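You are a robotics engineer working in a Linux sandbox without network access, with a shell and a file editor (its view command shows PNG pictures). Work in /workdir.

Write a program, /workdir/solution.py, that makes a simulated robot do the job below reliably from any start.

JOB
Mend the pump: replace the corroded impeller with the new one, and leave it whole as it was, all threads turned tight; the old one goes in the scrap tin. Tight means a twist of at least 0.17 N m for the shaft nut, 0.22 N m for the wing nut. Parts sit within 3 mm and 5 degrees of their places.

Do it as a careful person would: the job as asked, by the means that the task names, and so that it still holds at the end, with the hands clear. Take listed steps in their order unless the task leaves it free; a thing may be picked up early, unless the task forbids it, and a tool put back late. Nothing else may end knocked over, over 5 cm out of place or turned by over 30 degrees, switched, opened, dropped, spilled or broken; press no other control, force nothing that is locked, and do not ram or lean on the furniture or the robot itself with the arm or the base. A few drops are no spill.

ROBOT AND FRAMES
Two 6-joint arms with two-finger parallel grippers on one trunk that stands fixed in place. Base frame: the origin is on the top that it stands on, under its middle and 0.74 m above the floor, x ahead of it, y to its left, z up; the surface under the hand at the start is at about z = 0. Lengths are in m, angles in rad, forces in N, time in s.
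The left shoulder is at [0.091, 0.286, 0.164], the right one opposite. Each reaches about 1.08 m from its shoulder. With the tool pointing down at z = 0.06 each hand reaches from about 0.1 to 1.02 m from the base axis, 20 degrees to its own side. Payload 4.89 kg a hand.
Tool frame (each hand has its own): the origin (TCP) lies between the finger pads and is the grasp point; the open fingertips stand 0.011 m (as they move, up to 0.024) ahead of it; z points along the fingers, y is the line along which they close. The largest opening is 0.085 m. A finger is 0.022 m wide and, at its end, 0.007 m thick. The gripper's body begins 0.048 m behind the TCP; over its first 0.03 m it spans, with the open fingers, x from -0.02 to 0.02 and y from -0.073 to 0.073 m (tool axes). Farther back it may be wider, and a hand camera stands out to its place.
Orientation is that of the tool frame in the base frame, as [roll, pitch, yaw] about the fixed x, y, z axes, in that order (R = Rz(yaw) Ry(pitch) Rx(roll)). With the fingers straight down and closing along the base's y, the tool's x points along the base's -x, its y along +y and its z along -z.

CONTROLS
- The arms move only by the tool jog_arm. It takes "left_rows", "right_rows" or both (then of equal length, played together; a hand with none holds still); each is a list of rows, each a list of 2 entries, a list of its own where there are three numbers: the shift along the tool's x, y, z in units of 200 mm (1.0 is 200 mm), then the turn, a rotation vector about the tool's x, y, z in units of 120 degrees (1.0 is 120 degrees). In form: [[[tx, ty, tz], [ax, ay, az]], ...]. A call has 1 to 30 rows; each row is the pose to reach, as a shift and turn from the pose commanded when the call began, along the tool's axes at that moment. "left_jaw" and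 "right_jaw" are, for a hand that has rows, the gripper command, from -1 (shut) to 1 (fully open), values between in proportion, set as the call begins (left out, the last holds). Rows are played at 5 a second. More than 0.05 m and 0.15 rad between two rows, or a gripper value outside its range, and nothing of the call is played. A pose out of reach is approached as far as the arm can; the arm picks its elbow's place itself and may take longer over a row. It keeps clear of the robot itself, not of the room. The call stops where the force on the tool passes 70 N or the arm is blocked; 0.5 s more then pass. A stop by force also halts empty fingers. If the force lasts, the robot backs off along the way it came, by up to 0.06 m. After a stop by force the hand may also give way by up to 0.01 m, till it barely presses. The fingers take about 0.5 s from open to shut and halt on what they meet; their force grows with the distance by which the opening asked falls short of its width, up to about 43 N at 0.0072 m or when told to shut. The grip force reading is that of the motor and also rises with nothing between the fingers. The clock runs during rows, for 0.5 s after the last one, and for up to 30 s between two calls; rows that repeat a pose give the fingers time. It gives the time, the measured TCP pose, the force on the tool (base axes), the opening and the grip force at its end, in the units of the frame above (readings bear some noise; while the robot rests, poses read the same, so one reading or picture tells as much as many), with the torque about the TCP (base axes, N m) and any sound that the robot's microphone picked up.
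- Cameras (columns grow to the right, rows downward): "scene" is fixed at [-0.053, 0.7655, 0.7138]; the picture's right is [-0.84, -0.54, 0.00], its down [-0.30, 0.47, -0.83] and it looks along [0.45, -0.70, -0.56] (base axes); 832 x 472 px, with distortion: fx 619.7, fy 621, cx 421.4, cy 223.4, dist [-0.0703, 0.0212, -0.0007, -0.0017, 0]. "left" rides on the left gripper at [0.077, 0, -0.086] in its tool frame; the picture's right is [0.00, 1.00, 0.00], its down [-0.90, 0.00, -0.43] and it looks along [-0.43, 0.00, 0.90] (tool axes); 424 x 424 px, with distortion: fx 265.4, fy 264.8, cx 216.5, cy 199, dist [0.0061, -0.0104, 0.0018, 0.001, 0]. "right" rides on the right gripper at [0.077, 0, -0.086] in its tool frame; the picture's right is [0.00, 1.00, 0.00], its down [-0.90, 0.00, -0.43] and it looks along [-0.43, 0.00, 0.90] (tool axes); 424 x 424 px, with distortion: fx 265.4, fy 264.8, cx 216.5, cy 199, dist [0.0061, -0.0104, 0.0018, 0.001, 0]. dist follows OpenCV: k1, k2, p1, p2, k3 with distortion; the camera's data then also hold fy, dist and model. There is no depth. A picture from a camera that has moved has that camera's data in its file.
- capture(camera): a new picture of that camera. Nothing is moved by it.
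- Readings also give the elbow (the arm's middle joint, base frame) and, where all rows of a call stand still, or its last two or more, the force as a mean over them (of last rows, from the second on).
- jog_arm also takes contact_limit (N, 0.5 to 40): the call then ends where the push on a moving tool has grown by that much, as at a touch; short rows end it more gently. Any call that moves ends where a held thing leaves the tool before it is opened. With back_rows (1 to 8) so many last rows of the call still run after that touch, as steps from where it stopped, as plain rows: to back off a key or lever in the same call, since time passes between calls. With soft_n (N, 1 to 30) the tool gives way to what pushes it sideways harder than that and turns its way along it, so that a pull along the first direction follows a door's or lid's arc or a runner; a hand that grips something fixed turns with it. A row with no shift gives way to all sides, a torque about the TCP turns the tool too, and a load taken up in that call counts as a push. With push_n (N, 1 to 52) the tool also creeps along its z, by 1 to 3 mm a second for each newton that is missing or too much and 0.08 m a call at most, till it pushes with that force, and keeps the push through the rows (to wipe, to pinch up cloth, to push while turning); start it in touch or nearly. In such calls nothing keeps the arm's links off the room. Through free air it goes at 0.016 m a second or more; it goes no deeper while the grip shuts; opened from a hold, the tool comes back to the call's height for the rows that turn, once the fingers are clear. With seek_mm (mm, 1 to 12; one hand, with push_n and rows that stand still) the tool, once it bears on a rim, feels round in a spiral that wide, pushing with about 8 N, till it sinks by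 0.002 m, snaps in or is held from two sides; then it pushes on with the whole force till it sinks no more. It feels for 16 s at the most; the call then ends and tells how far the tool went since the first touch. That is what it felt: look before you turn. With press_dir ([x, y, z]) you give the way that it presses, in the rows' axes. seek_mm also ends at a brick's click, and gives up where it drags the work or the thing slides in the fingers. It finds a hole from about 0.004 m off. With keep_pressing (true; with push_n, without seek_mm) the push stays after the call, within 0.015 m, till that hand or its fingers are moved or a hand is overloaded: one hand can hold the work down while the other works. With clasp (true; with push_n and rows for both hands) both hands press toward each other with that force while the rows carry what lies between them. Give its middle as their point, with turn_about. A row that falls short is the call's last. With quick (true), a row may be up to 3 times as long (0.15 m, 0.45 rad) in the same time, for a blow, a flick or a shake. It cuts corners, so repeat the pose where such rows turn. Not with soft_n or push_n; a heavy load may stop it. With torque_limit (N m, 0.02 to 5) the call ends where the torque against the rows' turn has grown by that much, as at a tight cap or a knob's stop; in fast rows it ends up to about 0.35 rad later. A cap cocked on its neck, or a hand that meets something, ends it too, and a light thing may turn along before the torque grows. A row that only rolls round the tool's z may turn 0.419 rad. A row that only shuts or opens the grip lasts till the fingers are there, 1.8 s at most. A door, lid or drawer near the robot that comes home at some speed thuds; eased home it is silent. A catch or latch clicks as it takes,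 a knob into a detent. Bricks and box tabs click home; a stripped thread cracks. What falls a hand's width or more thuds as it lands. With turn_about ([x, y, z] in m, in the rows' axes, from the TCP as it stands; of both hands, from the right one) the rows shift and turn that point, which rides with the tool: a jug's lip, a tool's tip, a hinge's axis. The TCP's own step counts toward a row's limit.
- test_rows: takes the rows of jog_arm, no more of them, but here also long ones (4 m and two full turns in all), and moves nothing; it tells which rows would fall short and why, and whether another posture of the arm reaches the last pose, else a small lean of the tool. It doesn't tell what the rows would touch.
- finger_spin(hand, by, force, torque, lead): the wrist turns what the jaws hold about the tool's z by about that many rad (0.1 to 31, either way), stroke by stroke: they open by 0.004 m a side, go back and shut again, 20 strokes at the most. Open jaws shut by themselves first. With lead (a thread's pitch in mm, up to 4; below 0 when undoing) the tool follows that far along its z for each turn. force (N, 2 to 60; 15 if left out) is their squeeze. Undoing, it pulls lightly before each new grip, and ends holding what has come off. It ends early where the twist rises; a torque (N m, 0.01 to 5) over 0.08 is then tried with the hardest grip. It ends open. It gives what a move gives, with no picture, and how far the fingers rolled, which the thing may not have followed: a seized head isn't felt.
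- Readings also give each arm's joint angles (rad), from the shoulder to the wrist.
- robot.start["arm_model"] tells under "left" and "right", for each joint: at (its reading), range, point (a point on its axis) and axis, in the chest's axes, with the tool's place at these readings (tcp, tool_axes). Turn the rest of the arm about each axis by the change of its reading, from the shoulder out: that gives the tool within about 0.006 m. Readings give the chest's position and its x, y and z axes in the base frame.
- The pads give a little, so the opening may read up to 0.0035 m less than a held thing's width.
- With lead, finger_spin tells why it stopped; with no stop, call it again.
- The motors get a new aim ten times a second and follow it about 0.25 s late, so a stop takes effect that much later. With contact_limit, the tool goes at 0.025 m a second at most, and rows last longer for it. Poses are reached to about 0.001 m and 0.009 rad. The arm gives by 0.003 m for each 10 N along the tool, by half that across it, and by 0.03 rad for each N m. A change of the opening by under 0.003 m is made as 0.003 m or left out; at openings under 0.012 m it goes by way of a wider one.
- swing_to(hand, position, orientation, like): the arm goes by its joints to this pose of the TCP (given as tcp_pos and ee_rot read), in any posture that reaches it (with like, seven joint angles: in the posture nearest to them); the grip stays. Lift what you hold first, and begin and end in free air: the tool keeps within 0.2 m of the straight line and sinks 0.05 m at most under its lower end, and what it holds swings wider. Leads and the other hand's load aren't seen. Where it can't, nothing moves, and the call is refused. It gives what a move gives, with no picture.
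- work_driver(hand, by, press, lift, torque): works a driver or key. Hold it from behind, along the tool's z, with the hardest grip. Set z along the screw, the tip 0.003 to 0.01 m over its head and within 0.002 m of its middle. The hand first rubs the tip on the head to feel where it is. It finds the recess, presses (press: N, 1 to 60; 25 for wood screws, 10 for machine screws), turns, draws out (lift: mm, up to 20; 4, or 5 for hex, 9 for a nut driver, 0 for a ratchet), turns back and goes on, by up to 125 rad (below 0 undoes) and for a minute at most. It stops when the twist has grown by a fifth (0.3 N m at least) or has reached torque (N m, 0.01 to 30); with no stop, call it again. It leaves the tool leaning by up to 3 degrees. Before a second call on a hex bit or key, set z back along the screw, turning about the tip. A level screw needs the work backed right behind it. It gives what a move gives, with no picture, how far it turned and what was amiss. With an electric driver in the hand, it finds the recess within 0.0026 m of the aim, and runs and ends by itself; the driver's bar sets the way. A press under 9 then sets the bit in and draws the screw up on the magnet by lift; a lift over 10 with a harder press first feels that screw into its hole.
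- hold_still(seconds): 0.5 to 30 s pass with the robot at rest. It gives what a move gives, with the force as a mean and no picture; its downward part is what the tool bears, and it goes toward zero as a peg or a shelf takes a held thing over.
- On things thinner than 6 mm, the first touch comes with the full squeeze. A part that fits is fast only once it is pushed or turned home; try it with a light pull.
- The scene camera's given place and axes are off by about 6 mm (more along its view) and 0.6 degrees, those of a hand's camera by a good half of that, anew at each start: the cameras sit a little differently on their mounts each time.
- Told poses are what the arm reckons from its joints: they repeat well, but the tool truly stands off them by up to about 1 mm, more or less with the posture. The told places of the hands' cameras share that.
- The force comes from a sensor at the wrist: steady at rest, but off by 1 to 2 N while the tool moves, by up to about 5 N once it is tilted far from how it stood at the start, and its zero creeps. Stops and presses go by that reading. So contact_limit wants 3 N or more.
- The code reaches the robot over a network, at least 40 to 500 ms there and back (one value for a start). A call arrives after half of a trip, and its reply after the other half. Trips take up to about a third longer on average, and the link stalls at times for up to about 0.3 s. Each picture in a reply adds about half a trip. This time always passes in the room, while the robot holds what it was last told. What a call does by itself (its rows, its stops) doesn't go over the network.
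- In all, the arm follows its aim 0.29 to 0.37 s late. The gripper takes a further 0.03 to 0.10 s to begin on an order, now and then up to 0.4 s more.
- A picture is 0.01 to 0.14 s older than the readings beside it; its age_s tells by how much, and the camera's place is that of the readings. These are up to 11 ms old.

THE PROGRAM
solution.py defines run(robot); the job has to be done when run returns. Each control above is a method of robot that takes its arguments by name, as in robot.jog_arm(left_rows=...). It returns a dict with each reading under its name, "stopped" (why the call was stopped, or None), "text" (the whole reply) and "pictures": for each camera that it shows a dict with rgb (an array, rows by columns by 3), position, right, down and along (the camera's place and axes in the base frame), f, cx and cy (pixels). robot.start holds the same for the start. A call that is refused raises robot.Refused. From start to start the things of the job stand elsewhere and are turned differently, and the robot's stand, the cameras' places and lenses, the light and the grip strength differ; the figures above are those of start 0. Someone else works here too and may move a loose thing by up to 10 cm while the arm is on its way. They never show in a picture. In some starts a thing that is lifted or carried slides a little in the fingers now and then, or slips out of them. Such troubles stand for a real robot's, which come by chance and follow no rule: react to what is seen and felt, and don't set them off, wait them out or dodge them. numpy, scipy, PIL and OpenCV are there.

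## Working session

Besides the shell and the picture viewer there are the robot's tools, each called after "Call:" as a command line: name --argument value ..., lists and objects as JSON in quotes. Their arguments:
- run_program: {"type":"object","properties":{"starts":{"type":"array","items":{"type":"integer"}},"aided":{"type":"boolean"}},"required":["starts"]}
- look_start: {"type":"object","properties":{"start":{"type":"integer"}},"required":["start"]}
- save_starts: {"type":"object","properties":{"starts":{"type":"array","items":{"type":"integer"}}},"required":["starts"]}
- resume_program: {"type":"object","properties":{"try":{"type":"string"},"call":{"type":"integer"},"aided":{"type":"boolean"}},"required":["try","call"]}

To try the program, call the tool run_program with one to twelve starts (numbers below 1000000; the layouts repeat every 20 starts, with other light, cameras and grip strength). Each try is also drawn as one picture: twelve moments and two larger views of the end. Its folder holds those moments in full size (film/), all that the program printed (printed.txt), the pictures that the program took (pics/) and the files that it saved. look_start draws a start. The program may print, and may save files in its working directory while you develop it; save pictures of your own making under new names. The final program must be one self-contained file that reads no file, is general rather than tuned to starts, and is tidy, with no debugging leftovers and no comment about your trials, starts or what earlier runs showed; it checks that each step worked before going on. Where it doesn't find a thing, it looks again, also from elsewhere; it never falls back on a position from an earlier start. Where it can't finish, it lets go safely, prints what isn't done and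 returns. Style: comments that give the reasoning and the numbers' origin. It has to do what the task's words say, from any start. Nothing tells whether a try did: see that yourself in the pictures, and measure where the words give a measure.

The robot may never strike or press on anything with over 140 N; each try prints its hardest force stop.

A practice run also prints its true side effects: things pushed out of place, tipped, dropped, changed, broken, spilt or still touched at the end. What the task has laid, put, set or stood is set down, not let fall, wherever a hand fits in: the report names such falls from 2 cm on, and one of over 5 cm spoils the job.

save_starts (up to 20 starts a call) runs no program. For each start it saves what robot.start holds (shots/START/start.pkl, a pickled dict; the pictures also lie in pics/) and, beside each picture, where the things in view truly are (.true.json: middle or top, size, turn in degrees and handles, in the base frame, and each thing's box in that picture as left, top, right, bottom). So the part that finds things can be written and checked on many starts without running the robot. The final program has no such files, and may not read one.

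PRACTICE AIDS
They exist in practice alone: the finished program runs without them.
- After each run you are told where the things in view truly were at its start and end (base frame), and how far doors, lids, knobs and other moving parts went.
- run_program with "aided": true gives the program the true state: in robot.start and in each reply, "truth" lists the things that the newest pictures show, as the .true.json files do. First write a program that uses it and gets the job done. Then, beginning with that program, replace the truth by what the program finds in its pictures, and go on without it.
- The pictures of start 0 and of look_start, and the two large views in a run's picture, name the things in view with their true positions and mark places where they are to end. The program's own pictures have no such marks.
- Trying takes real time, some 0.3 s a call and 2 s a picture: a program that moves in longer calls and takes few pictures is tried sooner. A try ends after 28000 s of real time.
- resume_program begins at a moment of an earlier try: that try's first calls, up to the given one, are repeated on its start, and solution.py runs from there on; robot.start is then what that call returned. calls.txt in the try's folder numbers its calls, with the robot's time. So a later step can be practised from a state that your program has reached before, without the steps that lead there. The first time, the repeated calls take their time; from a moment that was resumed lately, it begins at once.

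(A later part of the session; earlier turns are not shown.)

```bash
cd /workdir && cat dev/e7.py && echo ------------ && cat dev/e8.py && echo ------------ && cat dev/e9.py
```

```text
CAM = 'left'
def undo_wing(b, A, n, tag):
    y0 = -PI / 2
    A.move([*n, 0.24], y0, jaw=0.046, astep=0.3, quick=True)
    b.snap(CAM, tag + '_pre')
    z = 0.1885
    A.move([*n, z], step=0.02, hold=1); A.show('down')
    b.snap(CAM, tag + '_pre2')
    for k in range(24):
        A.move([*n, z + 0.0006 + 0.0015], y0 + PI, astep=0.44, pre=2, jaw=0.0, quick=True); A.show('turned %d' % k)
        if k > 10 and A.F[2] > -1.5:
            A.move(A.cp + [0, 0, 0.0015], hold=2); A.show('pull')
            if A.F[2] > -2.5: break
        z += 0.000625
        A.move([*n, z], y0, astep=0.44, pre=2, jaw=0.046, quick=True)
    b.snap(CAM, tag + '_off', ['wing'])
    A.move(A.cp + [0, 0, 0.03], step=0.01); A.show('up')
    b.snap(CAM, tag + '_up')
def put(b, A, xy, z, yaw, w, tag):
    A.move([*A.cp[:2], 0.28])
    A.move([*xy, 0.28], yaw)
    A.move([*xy, z + 0.006], hold=1); A.show('over')
    A.move([*xy, z - 0.012], step=0.001, contact_limit=3); A.show('touch')
    A.grip(w); A.show('open')
    b.snap(CAM, tag + '_put')
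    A.move(A.cp + [0, 0, 0.05])
    b.snap(CAM, tag + '_put2', [tag[:4]])
    A.move([*xy, 0.28])
def run(robot):
    b = Bot(robot); A = b.L
    ns = sorted([t['centre'] for t in robot.start['truth'] if t['name'] == 'wing nut'])
    c = np.round(np.mean(ns, 0)[:2], 2)
    arc(b.Rr, np.radians(-125), 0.42, 0.5)
    b.snap('right', 'parked')
    A.move([c[0], c[1], 0.40], 0)
    for i, yw in enumerate([-PI / 2, 0, PI / 2]):
        A.move([*c, 0.42], yw, astep=0.3, quick=True); b.snap(CAM, 'survey%d' % i)
    for i, yw in enumerate([PI / 2, 0, -PI / 2, -PI]):
        A.move([*c, 0.27], yw, astep=0.3, quick=True); b.snap(CAM, 'calib%d' % i)
    for i, a in enumerate([0, 2 * PI / 3, -2 * PI / 3]):
        n = c + 0.074 * np.array([np.cos(a), np.sin(a)])
        undo_wing(b, A, n, 'wing%d' % i)
        put(b, A, [0.34 + 0.06 * i, 0.37], 0.0255, PI / 2, 0.046, 'wing%d' % i)
    for i, yw in enumerate([0, PI / 2]):
        A.move([*c, 0.27], yw, jaw=0.06); b.snap(CAM, 'cover_top%d' % i)
    A.move([*c, 0.213], step=0.02); A.grip(0); A.show('cover')
    b.snap(CAM, 'cover_grip')
    A.move([*c, 0.235], step=0.003); A.show('lift')
    b.snap(CAM, 'cover_lift', ['cover', 'diff'])
    A.move([*c, 0.29], step=0.02); A.show('lift')
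    b.snap(CAM, 'cover_lift2', ['cover', 'diff'])
    b.snap('scene', 'cover_scene')
    put(b, A, [0.45, 0.52], 0.06, PI / 2, 0.06, 'cover')
    A.move([*c, 0.30], jaw=0.085)
    for i, (yw, tl) in enumerate([(0, 0), (-PI / 2, 0), (-PI / 2, 0.45), (-PI / 2, 0.9)]):
        look(A, [*c, 0.16], 0.19, yw, tl); b.snap(CAM, 'open%d' % i, [''] if i == 0 else None)
    A.move([*c, 0.26], -PI / 2); A.show('end')
------------
CAM = 'left'
def put(b, A, xy, z, yaw, w, tag):
    A.move([*A.cp[:2], 0.26])
    A.move([*xy, 0.26], yaw)
    A.move([*xy, z + 0.006], hold=1); A.show('over')
    A.move([*xy, z - 0.012], step=0.001, contact_limit=3); A.show('touch')
    A.grip(w); A.show('open')
    b.snap(CAM, tag + '_put')
    A.move(A.cp + [0, 0, 0.05])
    b.snap(CAM, tag + '_put2', [tag[:4]])
    A.move([*xy, 0.26])
def run(robot):
    b = Bot(robot); A = b.L
    c = np.array([0.29, 0.15])
    A.move([*c, 0.23], -PI / 2, jaw=0.06); b.snap(CAM, 'diff_pre')
    A.move([*c, 0.181], step=0.02); A.grip(0); A.show('diff')
    b.snap(CAM, 'diff_grip')
    A.move([*c, 0.21], step=0.004); A.show('lift')
    b.snap(CAM, 'diff_lift', ['diff'])
    A.move([*c, 0.26], step=0.02); A.show('lift')
    b.snap(CAM, 'diff_lift2', ['diff'])
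    put(b, A, [0.5, 0.2], 0.033, -PI / 2, 0.06, 'diff')
    A.move([*c, 0.26], -PI / 2, jaw=0.085)
    for i, (yw, tl) in enumerate([(-PI / 2, 0), (-PI / 2, 0.9)]):
        look(A, [*c, 0.15], 0.17, yw, tl); b.snap(CAM, 'nut%d' % i)
    A.move([*c, 0.23], -PI, jaw=0.036, astep=0.3, quick=True); b.snap(CAM, 'nut_pre')
    z = 0.1835
    A.move([*c, z], step=0.02, hold=1); b.snap(CAM, 'nut_pre2')
    A.grip(0); A.show('nut'); b.snap(CAM, 'nut_grip')
    for k in range(3):
        A.move(None, A.yaw + 0.03, hold=1); A.show('loosen')
    for k in range(14):
        A.move([*c, z + 0.0021], -PI + 5.2, astep=0.44, pre=2, jaw=0.0, quick=True); A.show('turned %d' % k)
        if k < 2: b.snap(CAM, 'nut_t%d' % k, ['shaft', 'corr'])
        if k > 1 and A.F[2] > -1.5:
            A.move(A.cp + [0, 0, 0.0015], hold=2); A.show('pull')
            if A.F[2] > -2.5: break
        z += 0.00125 * 5.2 / 6.28
        A.move([*c, z], -PI, astep=0.44, pre=2, jaw=0.036, quick=True)
    b.snap(CAM, 'shaft_off', ['shaft', 'corr'])
    A.move(A.cp + [0, 0, 0.035], step=0.01); A.show('up')
    b.snap(CAM, 'shaft_up', ['shaft'])
    put(b, A, [0.42, 0.28], 0.026, 0, 0.04, 'shaft')
    A.move([*c, 0.26], -PI / 2, jaw=0.085)
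    for i, (yw, tl) in enumerate([(-PI / 2, 0), (-PI / 2, 0.9)]):
        look(A, [*c, 0.15], 0.17, yw, tl); b.snap(CAM, 'old%d' % i)
    A.move([*c, 0.22], -PI / 2, jaw=0.04); b.snap(CAM, 'old_pre')
    A.move([*c, 0.170], step=0.004, contact_limit=4); A.show('old down'); A.grip(0); A.show('old grip'); b.snap(CAM, 'old_grip')
    for k in range(6):
        A.move(A.cp + [0, 0, 0.003], hold=1); A.show('old lift')
    A.move([*c, 0.22], step=0.01); A.show('old lift'); b.snap(CAM, 'old_lift', ['corr'])
    put(b, A, [0.28, -0.195], 0.043, -PI / 2, 0.04, 'corr')
    A.move([*c, 0.26], -PI / 2, jaw=0.085)
    for i, (yw, tl) in enumerate([(-PI / 2, 0), (-PI / 2, 0.9), (0, 0.6)]):
        look(A, [*c, 0.15], 0.16, yw, tl); b.snap(CAM, 'bare%d' % i)
    A.move([*c, 0.26], -PI / 2); A.show('end')
    b.snap(CAM, 'end', [''])
------------
CAM = 'left'
def find(b, name, near=None):
    r = b.call('capture', camera=CAM)
    ts = [t for t in r['truth'] if t['name'] == name and 'centre' in t]
    if near is not None: ts.sort(key=lambda t: np.linalg.norm(np.array(t['centre'][:2]) - near))
    print('   found', ts[0]['centre'], ts[0]['yaw'], ts[0]['tilt'])
    return np.array(ts[0]['centre'][:2]), np.radians(ts[0]['yaw'])
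def settle(A, p, yaw):
    for k in range(2):
        e = np.array(p) - A.p; e[2] = 0
        if np.linalg.norm(e) < 0.00025: break
        A.move(A.cp + e, yaw, hold=1)
def pick(b, A, name, xy, z, w, per, off, tag, want=0.0):
    A.move([*A.cp[:2], 0.26]); A.move([*xy, 0.26], want, jaw=w); A.move([*xy, 0.10])
    xy, yw = find(b, name, xy)
    yaw = want + wrap(yw + off - want, per) if per else want
    A.move([*xy, 0.07], yaw, hold=1); b.snap(CAM, tag + '_pre')
    A.move([*xy, z], step=0.02, hold=1); settle(A, [*xy, z], yaw); A.grip(0); A.show('pick ' + tag); b.snap(CAM, tag + '_grip')
    A.move([*xy, 0.26]); b.snap(CAM, tag + '_held', [name])
    return yaw - yw
def probe(b, A, xy, yaw, z0, z1, tag, back=True, lim=4):
    A.move([*xy, z0], yaw, hold=1); settle(A, [*xy, z0], yaw); A.show('  from')
    A.move([*A.cp[:2], z1], step=0.0015, contact_limit=lim); A.show(tag)
    if back: A.move([*A.cp[:2], z0], step=0.01)
def screw(b, A, xy, y0, stroke, pitch, w, name, n=20):
    z = A.p[2]
    A.move([*A.cp[:2], z - 0.0012 - pitch * stroke / 6.28], y0 - stroke, astep=0.2); A.show('first')
    b.snap(CAM, name[:4] + '_first', [name])
    z = A.p[2]
    A.move([*A.cp[:2], z + 0.0015], hold=2); A.show('pull')
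    if A.F[2] > -2:
        A.move([*A.cp[:2], z + 0.001], y0, astep=0.3); A.move([*A.cp[:2], z - 0.002], hold=1); A.show('again')
        A.move([*A.cp[:2], z - 0.002 - pitch * stroke / 6.28], y0 - stroke, astep=0.2); A.show('second')
        z = A.p[2]
        A.move([*A.cp[:2], z + 0.0015], hold=2); A.show('pull')
        if A.F[2] > -2: return False
    for k in range(n):
        A.move([*xy, z], y0, astep=0.44, pre=2, jaw=w, quick=True)
        A.grip(0, 2)
        z -= pitch * stroke / 6.28
        r = A.move([*xy, z], y0 - stroke, astep=0.14 if k > n - 10 else 0.4, torque_limit=0.07, quick=k <= n - 10); A.show('on %d' % k)
        if r['stopped']: break
    b.snap(CAM, name[:4] + '_seat', [name])
    for k in range(14):
        A.move(None, A.yaw - 0.03, hold=2); A.show('tight')
        if abs(A.T[2]) > 0.4: break
    A.grip(w); A.show('let go'); A.grip(0); A.show('regrip')
    for k in range(6):
        A.move(None, A.yaw + 0.015, hold=2); A.show('back')
    for k in range(8):
        A.move(None, A.yaw - 0.03, hold=2); A.show('retight')
        if abs(A.T[2]) > 0.4: break
    A.grip(w); A.move(A.cp + [0, 0, 0.05]); b.snap(CAM, name[:4] + '_done', [name])
    return True
def run(robot):
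    b = Bot(robot); A = b.L
    c = np.array([0.29, 0.15])
    rel = pick(b, A, 'new impeller', [0.264, -0.03], 0.039, 0.045, PI / 2, 0, 'new', want=0.3)
    print('rel', rel)
    A.move([*c, 0.26], -PI / 2); b.snap(CAM, 'new_over', ['new'])
    A.move([*c, 0.21]); b.snap(CAM, 'new_over2', ['new'])
    for d, dy in [((0.0025, 0), 0), ((0.0012, 0), 0), ((0, 0.0012), 0), ((0, 0), 0.2), ((0, 0), 0.1)]:
        probe(b, A, c + d, -PI / 2 + dy, 0.206, 0.165, 'imp %s %s' % (d, dy))
    b.snap(CAM, 'new_after', ['new'])
    probe(b, A, c, -PI / 2, 0.206, 0.165, 'imp', back=False)
    b.snap(CAM, 'new_in', ['new']); A.grip(0.04); A.move([*c, 0.24]); b.snap(CAM, 'new_in2', ['new'])
    pick(b, A, 'shaft nut', [0.42, 0.28], 0.0265, 0.045, 0, 0, 'shaft')
    A.move([*c, 0.23], 2.0, astep=0.3, quick=True)
    for d in [(0.002, 0), (0.001, 0)]:
        probe(b, A, c + d, 2.0, 0.196, 0.183, 'nut %s' % (d,))
    probe(b, A, c, 2.0, 0.196, 0.183, 'nut', back=False, lim=3); b.snap(CAM, 'shaft_on', ['shaft'])
    screw(b, A, c, 2.0, 5.2, 0.001, 0.036, 'shaft nut', n=12)
    pick(b, A, 'diffuser plate', [0.5, 0.2], 0.033, 0.06, 0, 0, 'diff', want=-PI / 2)
    A.move([*c, 0.26], -PI / 2)
    for d in [(0.002, 0), (0.001, 0)]:
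        probe(b, A, c + d, -PI / 2, 0.21, 0.175, 'diff %s' % (d,))
    probe(b, A, c, -PI / 2, 0.21, 0.175, 'diff', back=False); A.grip(0.06); A.move([*c, 0.24]); b.snap(CAM, 'diff_in', ['diff'])
    A.move([*c, 0.28]); A.move([0.45, 0.52, 0.28], PI / 2, jaw=0.06); A.move([0.45, 0.52, 0.11]); b.snap(CAM, 'cover_pre', ['cover'])
    A.move([0.4496, 0.5195, 0.058], step=0.02, hold=1); A.grip(0); A.show('cover'); b.snap(CAM, 'cover_grip')
    A.move([0.45, 0.52, 0.28]); A.move([*c, 0.28]); b.snap(CAM, 'cover_over', ['cover'])
    for d, dy in [((0.002, 0), 0), ((0.001, 0), 0), ((0, 0), 0.025), ((0, 0), 0.012)]:
        probe(b, A, c + d, PI / 2 + dy, 0.24, 0.208, 'cover %s %s' % (d, dy))
    probe(b, A, c, PI / 2, 0.24, 0.208, 'cover', back=False); A.grip(0.06); A.move([*c, 0.26]); b.snap(CAM, 'cover_in', ['cover'])
    n = c + [0.074, 0]
    pick(b, A, 'wing nut', [0.34, 0.37], 0.0255, 0.046, PI, 0, 'wing', want=PI / 2)
    A.move([*n, 0.26], PI / 2)
    for d in [(0.002, 0), (0.001, 0)]:
        probe(b, A, n + d, PI / 2, 0.203, 0.19, 'wing %s' % (d,))
    probe(b, A, n, PI / 2, 0.203, 0.19, 'wing', back=False, lim=3); b.snap(CAM, 'wing_on', ['wing'])
    screw(b, A, n, PI / 2, PI, 0.00125, 0.046, 'wing nut', n=18)
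```

```bash
cd /workdir && ls runs/010_start0 runs/008_start4 && tail -n 120 runs/010_start0/printed.txt | cut -c1-230 && cat shots/0/pics/000_scene.true.json | head -c 3000
```

```text
runs/008_start4:
calib0.pkl
calib0.png
calib1.pkl
calib1.png
calib2.pkl
calib2.png
calib3.pkl
calib3.png
calls.txt
cover_grip.pkl
cover_grip.png
cover_lift.pkl
cover_lift.png
cover_lift2.pkl
cover_lift2.png
cover_put.pkl
cover_put.png
cover_put2.pkl
cover_put2.png
cover_scene.pkl
cover_scene.png
cover_top0.pkl
cover_top0.png
cover_top1.pkl
cover_top1.png
film
film.png
open0.pkl
open0.png
open1.pkl
open1.png
open2.pkl
open2.png
open3.pkl
open3.png
parked.pkl
parked.png
pics
printed.txt
solution.py
survey0.pkl
survey0.png
survey1.pkl
survey1.png
survey2.pkl
survey2.png
wing0_off.pkl
wing0_off.png
wing0_pre.pkl
wing0_pre.png
wing0_pre2.pkl
wing0_pre2.png
wing0_put.pkl
wing0_put.png
wing0_put2.pkl
wing0_put2.png
wing0_up.pkl
wing0_up.png
wing1_off.pkl
wing1_off.png
wing1_pre.pkl
wing1_pre.png
wing1_pre2.pkl
wing1_pre2.png
wing1_put.pkl
wing1_put.png
wing1_put2.pkl
wing1_put2.png
wing1_up.pkl
wing1_up.png
wing2_off.pkl
wing2_off.png
wing2_pre.pkl
wing2_pre.png
wing2_pre2.pkl
wing2_pre2.png
wing2_put.pkl
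wing2_put.png
wing2_put2.pkl
wing2_put2.png
wing2_up.pkl
wing2_up.png

runs/010_start0:
calls.txt
cover_grip.pkl
cover_grip.png
cover_in.pkl
cover_in.png
cover_over.pkl
cover_over.png
cover_pre.pkl
cover_pre.png
diff_grip.pkl
diff_grip.png
diff_held.pkl
diff_held.png
diff_in.pkl
diff_in.png
diff_pre.pkl
diff_pre.png
film
film.png
new_after.pkl
new_after.png
new_grip.pkl
new_grip.png
new_held.pkl
new_held.png
new_in.pkl
new_in.png
new_in2.pkl
new_in2.png
new_over.pkl
new_over.png
new_over2.pkl
new_over2.png
new_pre.pkl
new_pre.png
pics
printed.txt
shaf_done.pkl
shaf_done.png
shaf_first.pkl
shaf_first.png
shaf_seat.pkl
shaf_seat.png
shaft_grip.pkl
shaft_grip.png
shaft_held.pkl
shaft_held.png
shaft_on.pkl
shaft_on.png
shaft_pre.pkl
shaft_pre.png
solution.py
wing_done.pkl
wing_done.png
wing_first.pkl
wing_first.png
wing_grip.pkl
wing_grip.png
wing_held.pkl
wing_held.png
wing_on.pkl
wing_on.png
wing_pre.pkl
wing_pre.png
wing_seat.pkl
wing_seat.png
tight      #104 t=691.5 p [0.2899 0.1499 0.184 ] yaw 0.694 m-c [-0.1 -0.   0.4] [ 0. -3.  4.] F [-1.5  0.2  1.6] T [-0.01 -0.16  0.09] w 0.0248 gf 42.9 
tight      #105 t=692.8 p [0.2899 0.1499 0.184 ] yaw 0.664 m-c [-0.1 -0.   0.4] [ 1. -2.  3.] F [ 0.5 -0.9  0.6] T [0.11 0.04 0.13] w 0.0248 gf 42.7 
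tight      #106 t=694.1 p [0.2899 0.1499 0.184 ] yaw 0.634 m-c [-0.1 -0.   0.4] [-0. -3.  5.] F [ 0.5 -1.5  0.2] T [0.22 0.01 0.08] w 0.0248 gf 42.5 
tight      #107 t=695.3 p [0.2899 0.1499 0.184 ] yaw 0.604 m-c [-0.1 -0.   0.4] [-1. -1.  5.] F [ 0.9 -0.4 -0.3] T [0.13 0.04 0.04] w 0.0248 gf 42.6 
tight      #108 t=696.6 p [0.2899 0.1499 0.184 ] yaw 0.574 m-c [-0.1 -0.   0.4] [-1. -1.  5.] F [ 1.7 -1.7 -0.3] T [0.2  0.1  0.05] w 0.0248 gf 43.0 
tight      #109 t=697.9 p [0.2899 0.1499 0.184 ] yaw 0.544 m-c [-0.1 -0.   0.4] [-1. -0.  8.] F [ 0.3 -0.4  0.3] T [0.16 0.05 0.09] w 0.0248 gf 42.5 
tight      #110 t=699.2 p [0.2899 0.1499 0.184 ] yaw 0.514 m-c [-0.1 -0.   0.4] [-0. -0.  6.] F [ 0.3 -1.5  0.8] T [ 0.09 -0.01  0.11] w 0.0248 gf 43.3 
tight      #111 t=700.5 p [0.2899 0.1498 0.184 ] yaw 0.484 m-c [-0.1 -0.1  0.4] [-1. -0.  7.] F [-1.4  1.6  2.8] T [-0.15 -0.09  0.25] w 0.0248 gf 43.1 
tight      #112 t=701.7 p [0.2899 0.1498 0.1839] yaw 0.454 m-c [-0.1 -0.1  0.3] [ 1.  1. 10.] F [-1.   0.6  2. ] T [-0.1  -0.03  0.27] w 0.0248 gf 42.4 
tight      #113 t=703.1 p [0.2899 0.1498 0.1839] yaw 0.424 m-c [-0.1 -0.1  0.3] [ 1.  1. 11.] F [-0.6 -0.8  1.1] T [-0.07 -0.05  0.23] w 0.0248 gf 42.6 
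tight      #114 t=704.4 p [0.29   0.1498 0.1839] yaw 0.394 m-c [-0.  -0.1  0.3] [ 3.  1. 11.] F [-1.4  0.2  1.4] T [-0.08 -0.13  0.31] w 0.0248 gf 42.9 
tight      #115 t=705.6 p [0.2899 0.1499 0.1839] yaw 0.364 m-c [-0.1 -0.   0.3] [-3. -3. 12.] F [-0.3  0.5  0.8] T [0.14 0.02 0.23] w 0.0248 gf 43.0 
let go     #116 t=707.1 p [0.29   0.1499 0.184 ] yaw 0.364 m-c [-0.  -0.   0.4] [-3. -3.  1.] F [-0.1 -0.1 -0.1] T [-0.01 -0.02  0.  ] w 0.0355 gf 0.0 
regrip     #117 t=708.6 p [0.29   0.1499 0.1841] yaw 0.364 m-c [-0.  -0.   0.5] [-3. -2.  3.] F [-0.5  0.2  1. ] T [ 0.13 -0.03 -0.02] w 0.0248 gf 42.6 
back       #118 t=709.9 p [0.29   0.1499 0.1841] yaw 0.379 m-c [-0.  -0.   0.5] [-3. -3. -5.] F [-0.4  0.2  0. ] T [-0.15 -0.06 -0.12] w 0.0248 gf 42.7 
back       #119 t=711.1 p [0.29   0.1499 0.1841] yaw 0.394 m-c [-0.  -0.   0.5] [-3. -3. -5.] F [ 0.6 -0.9 -0.3] T [ 0.19  0.01 -0.14] w 0.0248 gf 42.7 
back       #120 t=712.4 p [0.2899 0.1499 0.184 ] yaw 0.409 m-c [-0.1 -0.   0.4] [-3. -3. -4.] F [-1.   0.8  1.1] T [-0.06 -0.08 -0.02] w 0.0248 gf 42.6 
back       #121 t=713.7 p [0.2899 0.1499 0.184 ] yaw 0.424 m-c [-0.1 -0.   0.4] [-4. -4. -2.] F [-0.4 -0.4  0.7] T [ 0.2  -0.09 -0.06] w 0.0248 gf 42.4 
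back       #122 t=715.0 p [0.2899 0.1499 0.184 ] yaw 0.439 m-c [-0.1 -0.   0.4] [-4. -4. -1.] F [-1.1  0.8  1.5] T [-0.12 -0.06  0.02] w 0.0248 gf 43.2 
back       #123 t=716.3 p [0.2899 0.1499 0.184 ] yaw 0.454 m-c [-0.1 -0.   0.4] [-3. -4.  2.] F [ 0.5 -0.9  0.1] T [ 0.21 -0.02 -0.07] w 0.0248 gf 42.8 
retight    #124 t=717.5 p [0.2899 0.1499 0.184 ] yaw 0.424 m-c [-0.1 -0.   0.4] [-2. -3. 11.] F [-0.9 -1.  -0.3] T [-0.04 -0.16  0.3 ] w 0.0248 gf 42.4 
retight    #125 t=718.8 p [0.2899 0.1499 0.1839] yaw 0.394 m-c [-0.1 -0.   0.3] [-1. -2. 12.] F [-0.7 -0.2  0.9] T [-0.06 -0.09  0.3 ] w 0.0248 gf 42.8 
retight    #126 t=720.1 p [0.29   0.1499 0.1839] yaw 0.364 m-c [-0.  -0.   0.3] [-1. -2. 12.] F [-1.3 -0.6  1.9] T [ 0.06 -0.11  0.29] w 0.0248 gf 42.8 
retight    #127 t=721.4 p [0.29   0.1499 0.1839] yaw 0.334 m-c [-0.  -0.   0.3] [ 0. -2. 10.] F [-1.5  0.2  1.5] T [-0.08 -0.15  0.24] w 0.0248 gf 42.5 
retight    #128 t=722.6 p [0.29   0.1498 0.1839] yaw 0.304 m-c [-0.  -0.1  0.3] [ 2. -1.  9.] F [-1.4 -0.4  0.8] T [-0.04 -0.18  0.18] w 0.0248 gf 42.9 
retight    #129 t=723.9 p [0.29   0.1498 0.1838] yaw 0.274 m-c [-0.  -0.1  0.2] [ 3. -1.  6.] F [ 0.1 -1.2  0.6] T [ 0.03 -0.05  0.12] w 0.0248 gf 43.0 
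retight    #130 t=725.2 p [0.2901 0.1498 0.1838] yaw 0.244 m-c [ 0.1 -0.1  0.2] [ 2. -2.  9.] F [-0.8  0.4  1.2] T [ 0.03 -0.08  0.21] w 0.0248 gf 42.9 
retight    #131 t=726.5 p [0.2901 0.1498 0.1838] yaw 0.214 m-c [ 0.1 -0.1  0.2] [ 4. -1.  5.] F [-0.8  0.1  1.6] T [ 0.04 -0.02  0.16] w 0.0248 gf 42.7 
   T shaft nut [[0.29, 0.15, 0.165], [0.025, 0.025, 0.016], 107.0, 0, [0.157, 0.173]]
   found [0.499, 0.2, 0.014] -90.0 0
pick diff  #142 t=739.2 p [0.4991 0.1999 0.0337] yaw -1.571 m-c [ 0.1 -0.1  0.7] [ 2. -1.  3.] F [0.  0.  0.1] T [0.   0.02 0.  ] w 0.0419 gf 42.2 
   T diffuser plate [[0.498, 0.201, 0.24], [0.094, 0.094, 0.027], -90.0, 0, [0.227, 0.254]]
  from     #149 t=746.6 p [0.2925 0.1505 0.2105] yaw -1.571 m-c [-0.3  0.5  0.5] [ 2. -1.  3.] F [-0.5  0.1 -0.3] T [-0.02 -0.09  0.01] w 0.0419 gf 43.2 
diff (0.002, 0) #150 t=751.7 p [0.2929 0.15   0.1817] yaw -1.568 m-c [0.1 0.  0.3] [0. 0. 0.] F [0.4 0.  1. ] T [0.05 0.03 0.01] w 0.0419 gf 43.0 stopped in row 23 (left hand): the force on the tool changed by as much as was asked
  from     #154 t=756.3 p [0.2918 0.1494 0.2099] yaw -1.571 m-c [ 0.2 -0.3 -0.1] [ 2. -1.  3.] F [-0.2 -0.5 -0.1] T [ 0.07 -0.04  0.01] w 0.0419 gf 42.8 
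diff (0.001, 0) #155 t=761.3 p [0.2917 0.1494 0.1819] yaw -1.568 m-c [-0.1 -0.   0.2] [0. 0. 0.] F [-0.7 -0.2  0.8] T [ 0.06 -0.13  0.02] w 0.0419 gf 43.0 stopped in row 22 (left hand): the force on the tool changed by as much as 
  from     #159 t=765.8 p [0.2898 0.15   0.2099] yaw -1.571 m-c [-0.8  0.3 -0.1] [ 2. -1. -6.] F [-0.1  0.  -0.4] T [ 0.   -0.02  0.  ] w 0.0419 gf 42.7 
diff       #160 t=770.9 p [0.2907 0.1498 0.1818] yaw -1.577 m-c [-0.1 -0.1  0.3] [0. 0. 0.] F [-0.7 -0.8  1.1] T [ 0.12 -0.1   0.03] w 0.0419 gf 42.5 stopped in row 22 (left hand): the force on the tool changed by as much as was a
   T diffuser plate [[0.291, 0.15, 0.162], [0.094, 0.094, 0.027], -90.0, 0, [0.148, 0.175]]
   T pump cover [[0.464, 0.52, 0.026], [0.15, 0.141, 0.052], -90.0, 0, [0.0, 0.052]]
cover      #169 t=784.7 p [0.4484 0.5189 0.0567] yaw 1.571 m-c [-1.2 -0.6 -1.3] [-5. -4. -0.] F [-0.2 -1.1 -0.1] T [ 0.12 -0.27 -0.07] w 0.0339 gf 43.1 
   T pump cover [[0.304, 0.152, 0.25], [0.15, 0.141, 0.052], -90.0, 0, [0.224, 0.276]]
  from     #176 t=792.7 p [0.2919 0.1496 0.2406] yaw 1.571 m-c [-0.8 -0.4  0.6] [-4. -2. -0.] F [-0.1 -0.3 -2.5] T [ 0.03 -0.03  0.  ] w 0.0339 gf 42.6 
cover (0.002, 0) 0 #177 t=795.0 p [0.2922 0.1502 0.2316] yaw 1.571 m-c [-0.  -0.1 -0.6] [0. 0. 0.] F [-0.2 -0.5 -1.9] T [ 0.08 -0.03  0.  ] w 0.0339 gf 42.6 stopped in row 9 (left hand): the force on the tool changed by as much as
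  from     #181 t=799.1 p [0.2909 0.1505 0.2398] yaw 1.571 m-c [ 0.3  0.7 -0.2] [3. 4. 1.] F [ 0.   0.3 -2.7] T [-0.06 -0.03  0.  ] w 0.0339 gf 42.5 
cover (0.001, 0) 0 #182 t=803.9 p [0.2908 0.15   0.2119] yaw 1.572 m-c [ 0.  -0.1 -0.8] [0. 0. 0.] F [ 0.3 -0.7 -2.5] T [0.1  0.05 0.01] w 0.0339 gf 43.0 stopped in row 21 (left hand): the force on the tool changed by as much as w
  from     #186 t=808.4 p [0.2904 0.1499 0.24  ] yaw 1.596 m-c [-0.1  0.1  0. ] [-5. -1.  3.] F [ 0.   0.1 -2.1] T [-0.03 -0.01 -0.01] w 0.0339 gf 42.9 
cover (0, 0) 0.025 #187 t=810.7 p [0.2905 0.1497 0.2312] yaw 1.597 m-c [ 0.1 -0.1 -0.8] [0. 0. 0.] F [ 0.4 -0.7 -2.6] T [ 0.09 -0.15 -0.05] w 0.0339 gf 42.5 stopped in row 9 (left hand): the force on the tool changed by as much as
  from     #191 t=814.8 p [0.2904 0.1499 0.2396] yaw 1.583 m-c [ 0.4 -0.5 -0.4] [3. 4. 6.] F [-0.5 -0.2 -2. ] T [ 0.01 -0.09 -0.01] w 0.0339 gf 42.6 
cover (0, 0) 0.012 #192 t=817.1 p [0.29   0.1502 0.2312] yaw 1.589 m-c [ 0.  -0.1 -0.7] [0. 0. 0.] F [ 0.1 -0.5 -2.3] T [0.06 0.01 0.01] w 0.0339 gf 43.1 stopped in row 9 (left hand): the force on the tool changed by as much as wa
  from     #196 t=821.3 p [0.2899 0.1505 0.2392] yaw 1.571 m-c [-0.1  0.4 -0.8] [-2.  5. -7.] F [-0.4 -0.4 -2.6] T [ 0.05 -0.08 -0.02] w 0.0339 gf 43.0 
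cover      #197 t=826.2 p [0.2903 0.1498 0.212 ] yaw 1.564 m-c [ 0.  -0.1 -0.6] [0. 0. 0.] F [ 0.1 -0.7 -2. ] T [0.1  0.02 0.01] w 0.0339 gf 42.9 stopped in row 21 (left hand): the force on the tool changed by as much as was asked
   T pump cover [[0.305, 0.151, 0.181], [0.15, 0.141, 0.052], -90.0, 0, [0.155, 0.207]]
   found [0.34, 0.37, 0.011] 90.0 0
pick wing  #210 t=839.9 p [0.3395 0.37   0.0252] yaw 1.571 m-c [-1.1  0.6 -0.3] [2. 2. 2.] F [-0.5 -0.6  0.6] T [ 0.08 -0.09  0.  ] w 0.0179 gf 42.3 
   T wing nut [[0.339, 0.37, 0.245], [0.036, 0.018, 0.022], 90.0, 1, [0.234, 0.257]]
   T wing nut [[0.4, 0.37, 0.011], [0.036, 0.018, 0.022], 88.0, 0, [0.0, 0.022]]
   T wing nut [[0.46, 0.37, 0.011], [0.036, 0.018, 0.022], 91.0, 0, [0.0, 0.022]]
  from     #217 t=847.5 p [0.3666 0.1503 0.2022] yaw 1.571 m-c [-0.7  0.4 -0.8] [2. 2. 2.] F [-0.4 -0.6  0.3] T [ 0.08 -0.07  0.  ] w 0.0179 gf 42.5 
wing (0.002, 0) #218 t=849.0 p [0.3669 0.1501 0.1998] yaw 1.573 m-c [-0.  -0.2  0.2] [0. 0. 0.] F [-0.2 -1.5  0.6] T [ 0.17 -0.06  0.  ] w 0.0179 gf 42.3 stopped in row 5 (left hand): the force on the tool changed by as much as wa
  from     #222 t=853.1 p [0.3654 0.1505 0.2036] yaw 1.571 m-c [0.6 0.1 0.6] [2. 2. 2.] F [-0.6 -0.7  0.4] T [ 0.09 -0.11 -0.01] w 0.0179 gf 42.4 
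wing (0.001, 0) #223 t=855.1 p [0.3641 0.1498 0.1959] yaw 1.573 m-c [ 0.  -0.1  0.2] [0. 0. 0.] F [ 0.  -0.5  0.8] T [0.09 0.01 0.  ] w 0.0179 gf 42.9 stopped in row 7 (left hand): the force on the tool changed by as much as was a
  from     #226 t=858.1 p [0.3638 0.1499 0.2032] yaw 1.571 m-c [0.6 0.2 0.2] [-5. -4.  2.] F [-0.1 -0.5 -0.1] T [ 0.05 -0.02  0.  ] w 0.0179 gf 42.7 
wing       #227 t=860.0 p [0.364  0.1501 0.1963] yaw 1.573 m-c [-0.  -0.1  0.3] [0. 0. 0.] F [-0.1 -0.5  0.9] T [0.08 0.   0.01] w 0.0179 gf 42.4 stopped in row 7 (left hand): the force on the tool changed by as much as was asked;
   T wing nut [[0.364, 0.15, 0.182], [0.036, 0.018, 0.022], 90.0, 0, [0.17, 0.193]]
   T wing nut [[0.4, 0.37, 0.011], [0.036, 0.018, 0.022], 88.0, 0, [0.0, 0.022]]
   T wing nut [[0.46, 0.37, 0.011], [0.036, 0.018, 0.022], 91.0, 0, [0.0, 0.022]]
first      #229 t=864.1 p [0.364  0.1502 0.1953] yaw -1.571 m-c [-0.   0.   0.8] [ 2. -0. -4.] F [-0.4 -0.2  3.1] T [0.04 0.03 0.01] w 0.0179 gf 43.0 
   T wing nut [[0.364, 0.15, 0.181], [0.036, 0.018, 0.022], -90.0, 0, [0.17, 0.192]]
   T wing nut [[0.4, 0.37, 0.011], [0.036, 0.018, 0.022], 88.0, 0, [0.0, 0.022]]
   T wing nut [[0.46, 0.37, 0.011], [0.036, 0.018, 0.022], 91.0, 0, [0.0, 0.022]]
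pull       #231 t=865.6 p [0.364  0.1502 0.1953] yaw -1.571 m-c [-0.   0.  -1.5] [ 2. -1.  0.] F [ 0.2 -0.6 -2.4] T [ 0.06 -0.04 -0.05] w 0.0179 gf 42.8 
on 0       #234 t=872.4 p [0.364  0.1502 0.1948] yaw -1.571 m-c [0.  0.2 0.1] [-0. -0. -5.] F [-0.3 -0.6  0.3] T [ 0.07 -0.05  0.04] w 0.0179 gf 42.6 
on 1       #237 t=880.6 p [0.3641 0.1499 0.1941] yaw -1.571 m-c [ 0.1 -0.1  0.1] [-2.  0. -2.] F [-0.2 -0.2  0. ] T [ 0.03 -0.01  0.04] w 0.0179 gf 38.6 
on 2       #240 t=888.2 p [0.364  0.1498 0.1941] yaw -1.571 m-c [ 0.  -0.2  0.7] [-0. -3. -7.] F [-0.9 -0.4  3.4] T [ 0.11 -0.07  0.04] w 0.0179 gf 43.0 
on 3       #243 t=894.7 p [0.3641 0.1499 0.1932] yaw -1.571 m-c [ 0.1 -0.1  0.4] [-2. -1.  0.] F [-0.4 -0.2  0.4] T [ 0.04 -0.07  0.03] w 0.0179 gf 42.9 
on 4       #246 t=902.1 p [0.3639 0.1499 0.1925] yaw -1.571 m-c [-0.1 -0.1  0.3] [-0. -4. -4.] F [ 0.2 -0.6  0.2] T [0.08 0.04 0.04] w 0.0179 gf 42.7 
on 5       #249 t=908.9 p [0.3641 0.15   0.1917] yaw -1.571 m-c [0.1 0.  0.2] [ 2. -2. -2.] F [-0.5 -0.4  0.6] T [ 0.06 -0.03  0.03] w 0.0179 gf 42.8 
on 6       #252 t=916.8 p [0.364  0.1498 0.1908] yaw -1.571 m-c [ 0.  -0.2 -0.1] [-0. -1. -3.] F [-0.5 -0.3  0.2] T [ 0.04 -0.06  0.04] w 0.0179 gf 42.8 
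on 7       #255 t=924.4 p [0.364  0.1499 0.1911] yaw -1.571 m-c [ 0.  -0.1  0.8] [-0. -2. -5.] F [-0.8  1.   2.9] T [-0.01 -0.06  0.03] w 0.0179 gf 43.1 
on 8       #258 t=932.2 p [0.3641 0.1499 0.1902] yaw -1.571 m-c [ 0.1 -0.1  0.5] [ 2.  0. -2.] F [ 0.  -0.4  0.8] T [0.06 0.03 0.  ] w 0.0179 gf 42.7 
on 9       #261 t=945.2 p [0.364  0.1497 0.1896] yaw -1.571 m-c [ 0.  -0.3  0.6] [-2. -2. -5.] F [0.4 0.  0.2] T [0.01 0.07 0.02] w 0.0179 gf 42.6 
on 10      #264 t=958.8 p [0.364  0.1502 0.189 ] yaw -1.571 m-c [0.  0.2 0.6] [ 0. -1.  0.] F [-0.2  0.1  0.4] T [-0.01 -0.01  0.04] w 0.0179 gf 43.2 
on 11      #267 t=964.4 p [0.3641 0.1503 0.189 ] yaw 1.260 m-c [-0. -0. -0.] [0. 0. 0.] F [-0.3 -0.3 -0.1] T [ 0.04 -0.06 -0.06] w 0.0179 gf 43.1 stopped in row 3 (left hand): the torque grew by the amount asked; the commanded pos
   T wing nut [[0.364, 0.15, 0.174], [0.036, 0.018, 0.022], 72.0, 0, [0.163, 0.185]]
   T wing nut [[0.4, 0.37, 0.011], [0.036, 0.018, 0.022], 88.0, 0, [0.0, 0.022]]
   T wing nut [[0.46, 0.37, 0.011], [0.036, 0.018, 0.022], 91.0, 0, [0.0, 0.022]]
tight      #269 t=965.9 p [0.3641 0.1502 0.189 ] yaw 1.230 m-c [-0.  -0.1 -0. ] [4. 1. 6.] F [-0.1 -0.3  0.1] T [ 0.04 -0.01  0.07] w 0.0179 gf 42.9 
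tight      #270 t=967.2 p [0.3641 0.1502 0.189 ] yaw 1.200 m-c [-0.  -0.1 -0. ] [4. 0. 7.] F [-0.3 -0.6  1.1] T [ 0.09 -0.03  0.06] w 0.0179 gf 43.1 
tight      #271 t=968.5 p [0.3641 0.1502 0.189 ] yaw 1.170 m-c [-0.  -0.1 -0. ] [ 4. -0.  4.] F [0.  0.1 0.6] T [ 0.   -0.01  0.05] w 0.0179 gf 42.5 
tight      #272 t=969.7 p [0.3641 0.1502 0.189 ] yaw 1.140 m-c [-0.  -0.1 -0. ] [3. 0. 7.] F [0.  0.4 0.6] T [-0.06  0.    0.06] w 0.0179 gf 42.6 
tight      #273 t=971.0 p [0.3641 0.1502 0.189 ] yaw 1.110 m-c [-0.  -0.1 -0. ] [ 4. -0.  7.] F [-0.2  0.2  0.6] T [-0.04 -0.05  0.04] w 0.0179 gf 42.9 
tight      #274 t=972.3 p [0.3641 0.1502 0.189 ] yaw 1.080 m-c [-0.  -0.1 -0. ] [ 4. -0.  4.] F [-0.3 -0.2  0.9] T [ 0.03 -0.08  0.06] w 0.0179 gf 43.0 
tight      #275 t=973.5 p [0.3641 0.1502 0.189 ] yaw 1.050 m-c [-0.  -0.1 -0. ] [ 3. -0.  6.] F [ 0.1 -0.1  0.2] T [-0.01  0.01  0.08] w 0.0179 gf 43.3 
tight      #276 t=974.8 p [0.3642 0.1502 0.189 ] yaw 1.020 m-c [ 0.1 -0.1 -0. ] [ 3. -0.  2.] F [-0.6  0.3  1.3] T [-0.03  0.01  0.07] w 0.0179 gf 42.3 
tight      #277 t=976.1 p [0.3642 0.1502 0.189 ] yaw 0.990 m-c [ 0.1 -0.1 -0. ] [ 4. -1.  7.] F [-1.2 -0.2  0.9] T [ 0.02 -0.12  0.06] w 0.0179 gf 43.1 
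tight      #278 t=977.4 p [0.3642 0.1502 0.189 ] yaw 0.960 m-c [ 0.1 -0.1 -0. ] [ 4. -1.  2.] F [-1.2  0.2  1.9] T [0.01 0.   0.08] w 0.0179 gf 43.0 
tight      #279 t=978.7 p [0.3642 0.1502 0.189 ] yaw 0.930 m-c [ 0.1 -0.1 -0. ] [ 4. -2.  7.] F [-0.2 -0.4  0.1] T [ 0.01 -0.02  0.1 ] w 0.0179 gf 43.6 
tight      #280 t=979.9 p [0.3642 0.1502 0.189 ] yaw 0.900 m-c [ 0.1 -0.1 -0. ] [ 3. -3.  5.] F [-1.2  0.2  0.8] T [ 0.03 -0.05  0.13] w 0.0179 gf 42.4 
tight      #281 t=981.2 p [0.3642 0.1503 0.189 ] yaw 0.870 m-c [ 0.1 -0.  -0. ] [ 3. -3.  3.] F [-0.8  0.8  1.3] T [-0.09 -0.08  0.1 ] w 0.0179 gf 43.3 
tight      #282 t=982.5 p [0.3642 0.1503 0.1889] yaw 0.840 m-c [ 0.1 -0.  -0.1] [ 3. -1.  7.] F [ 0.9 -0.7  0. ] T [0.1  0.09 0.13] w 0.0179 gf 43.0 
let go     #283 t=984.2 p [0.3643 0.1502 0.1889] yaw 0.840 m-c [ 0.2 -0.1 -0.1] [ 3. -1.  7.] F [ 0.1 -0.4 -0.1] T [0.07 0.   0.01] w 0.0456 gf 0.0 
regrip     #284 t=985.7 p [0.3642 0.1502 0.1892] yaw 0.840 m-c [ 0.1 -0.1  0.2] [ 3. -1.  5.] F [-0.3  0.   1.2] T [0.02 0.   0.01] w 0.0179 gf 42.8 
back       #285 t=987.0 p [0.3642 0.1502 0.1892] yaw 0.855 m-c [ 0.1 -0.1  0.2] [ 3. -1. -3.] F [ 0.1 -0.2  0.2] T [ 0.05  0.   -0.09] w 0.0179 gf 42.6 
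back       #286 t=988.2 p [0.3642 0.1503 0.1892] yaw 0.870 m-c [ 0.1 -0.   0.2] [ 4. -1. -2.] F [-0.6  0.3  1.5] T [ 0.03  0.   -0.07] w 0.0179 gf 43.1 
back       #287 t=989.5 p [0.3642 0.1503 0.1892] yaw 0.885 m-c [ 0.1 -0.   0.2] [ 3. -2. -0.] F [-0.4  0.   0.3] T [ 0.05 -0.09 -0.07] w 0.0179 gf 43.0 
back       #288 t=990.8 p [0.3642 0.1503 0.1892] yaw 0.900 m-c [ 0.1 -0.   0.2] [ 4. -1.  3.] F [-0.6  0.3  0.1] T [ 0.   -0.1  -0.05] w 0.0179 gf 42.1 
back       #289 t=992.0 p [0.3642 0.1503 0.1892] yaw 0.915 m-c [ 0.1 -0.   0.2] [ 3. -1. -2.] F [-0.8  0.  -0.1] T [ 0.02 -0.09 -0.06] w 0.0179 gf 42.3 
back       #290 t=993.3 p [0.3642 0.1503 0.1892] yaw 0.930 m-c [ 0.1 -0.   0.2] [ 4. -1.  1.] F [-0.1  0.3  0.4] T [-0.02 -0.01 -0.05] w 0.0179 gf 42.7 
retight    #291 t=994.6 p [0.3642 0.1503 0.1892] yaw 0.900 m-c [ 0.1 -0.   0.2] [ 3. -2.  6.] F [ 0.7  0.4 -0.2] T [-0.07  0.08  0.09] w 0.0179 gf 42.8 
retight    #292 t=995.9 p [0.3642 0.1503 0.1892] yaw 0.870 m-c [ 0.1 -0.   0.2] [ 3. -3.  7.] F [ 0.4 -1.1  0.1] T [0.13 0.02 0.07] w 0.0179 gf 42.9 
retight    #293 t=997.1 p [0.3642 0.1503 0.1892] yaw 0.840 m-c [ 0.1 -0.   0.2] [ 3. -3.  4.] F [-0.5 -0.4  0.5] T [ 0.05 -0.12  0.05] w 0.0176 gf 42.9 
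retight    #294 t=998.4 p [0.3642 0.1503 0.1892] yaw 0.810 m-c [ 0.1 -0.   0.2] [ 3. -2.  7.] F [-0.6  0.1  0.3] T [ 0.   -0.05  0.06] w 0.0176 gf 43.0 
retight    #295 t=999.7 p [0.3642 0.1503 0.1892] yaw 0.780 m-c [ 0.1 -0.   0.2] [ 3. -3.  1.] F [-0.2 -0.1  1.3] T [0.04 0.01 0.06] w 0.0176 gf 43.1 
retight    #296 t=1001.0 p [0.3643 0.1503 0.1892] yaw 0.750 m-c [ 0.2 -0.   0.2] [ 2. -3.  6.] F [-0.3  0.2  0.2] T [-0.01 -0.08  0.08] w 0.0176 gf 42.3 
retight    #297 t=1002.2 p [0.3643 0.1503 0.1892] yaw 0.720 m-c [ 0.2 -0.   0.2] [ 2. -3.  6.] F [0.2 0.8 0.5] T [-0.13  0.01  0.11] w 0.0173 gf 42.6 
retight    #298 t=1003.5 p [0.3643 0.1503 0.1892] yaw 0.690 m-c [ 0.2 -0.   0.2] [ 2. -3.  3.] F [-0.7  0.3  0.6] T [-0.06 -0.01  0.13] w 0.0173 gf 42.7 
   T wing nut [[0.364, 0.15, 0.174], [0.036, 0.018, 0.022], 54.0, 0, [0.163, 0.185]]
   T wing nut [[0.4, 0.37, 0.011], [0.036, 0.018, 0.022], 88.0, 0, [0.0, 0.022]]
   T wing nut [[0.46, 0.37, 0.011], [0.036, 0.018, 0.022], 91.0, 0, [0.0, 0.022]]
{"time_s": 0.0, "things": [{"name": "new impeller", "centre": [0.264, -0.03, 0.013], "size": [0.076, 0.076, 0.026], "yaw": 110.0, "tilt": 0, "foot_top_z": [0.0, 0.026], "box": [495, 279, 515, 307]}, {"name": "pump cover", "centre": [0.304, 0.15, 0.181], "size": [0.15, 0.141, 0.052], "yaw": -90.0, "tilt": 0, "foot_top_z": [0.155, 0.207], "box": [404, 237, 504, 313]}, {"name": "wing nut", "centre": [0.364, 0.15, 0.174], "size": [0.036, 0.018, 0.022], "yaw": -90.0, "tilt": 0, "foot_top_z": [0.163, 0.185], "box": [403, 235, 420, 256]}, {"name": "wing nut", "centre": [0.253, 0.214, 0.174], "size": [0.036, 0.018, 0.022], "yaw": -90.0, "tilt": 0, "foot_top_z": [0.163, 0.185], "box": [445, 284, 462, 307]}, {"name": "wing nut", "centre": [0.253, 0.086, 0.174], "size": [0.036, 0.018, 0.022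], "yaw": -90.0, "tilt": 0, "foot_top_z": [0.163, 0.185], "box": [491, 237, 505, 258]}, {"name": "scrap tin", "top": [0.28, -0.195, 0.004], "size": [0.118, 0.118], "yaw": -90.0}, {"name": "leaflet", "centre": [0.531, -0.176, 0.133], "size": [0.42, 0.193, 0.265], "yaw": -106.0, "tilt": 0, "foot_top_z": [0.0, 0.265], "box": [325, 86, 526, 273]}]}
```

```bash
cd /workdir && cat dev/mont.py && cd runs/008_start4 && python ../../dev/mont.py ../../tmp/m1.png 4 1 survey0.png survey1.png survey2.png calib0.png calib1.png calib2.png calib3.png wing0_pre.png
```

```text
import sys
from PIL import Image, ImageDraw
out, cols, scale = sys.argv[1], int(sys.argv[2]), float(sys.argv[3])
fs = sys.argv[4:]
ims = []
for f in fs:
    rot = f.endswith('@')
    im = Image.open(f.rstrip('@')).convert('RGB')
    if rot: im = im.rotate(180)
    im = im.resize((int(im.width*scale), int(im.height*scale)), Image.LANCZOS)
    ImageDraw.Draw(im).text((4, 4), '/'.join(f.split('/')[-2:]), fill=(255, 255, 0))
    ims.append(im)
w = max(i.width for i in ims); h = max(i.height for i in ims)
W = Image.new('RGB', (w*cols, h*((len(ims)+cols-1)//cols)))
for k, im in enumerate(ims): W.paste(im, ((k % cols)*w, (k//cols)*h))
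W.save(out)
```

View /workdir/tmp/m1.png

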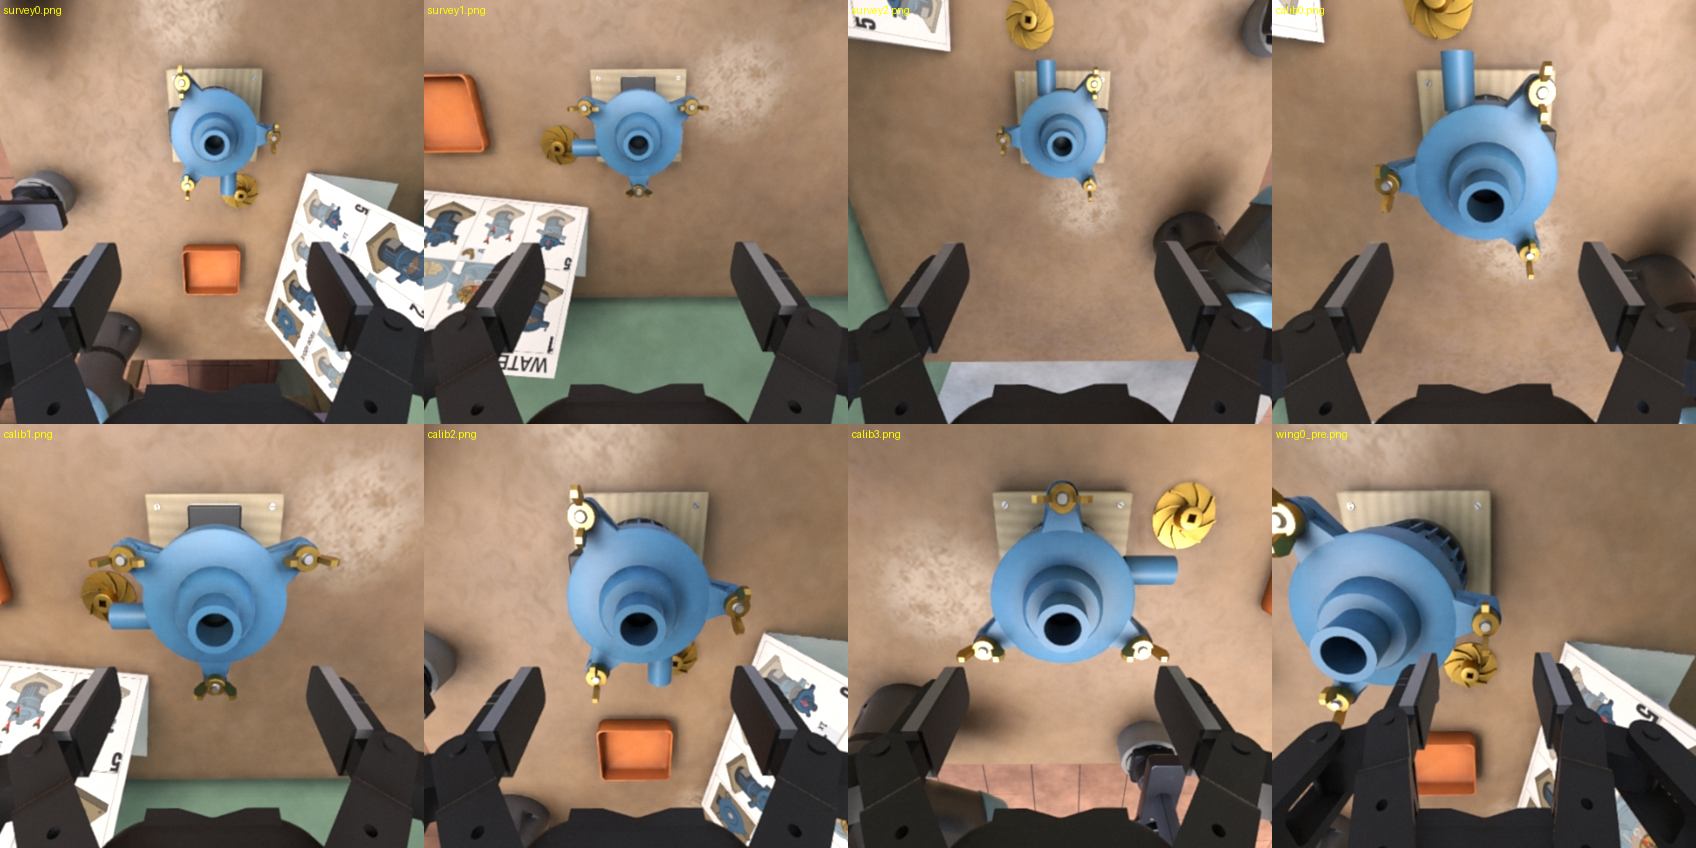

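```bash
cd /workdir/runs/010_start0 && python ../../dev/mont.py ../../tmp/m1.png 4 1 new_pre.png new_grip.png new_held.png new_over2.png new_in2.png shaft_pre.png shaft_held.png shaft_on.png shaf_done.png diff_pre.png diff_held.png diff_in.png && python ../../dev/mont.py ../../tmp/m2.png 4 1 cover_pre.png cover_grip.png cover_over.png cover_in.png wing_pre.png wing_grip.png wing_held.png wing_on.png wing_first.png wing_seat.png wing_done.png
```

```text
(no output)
```

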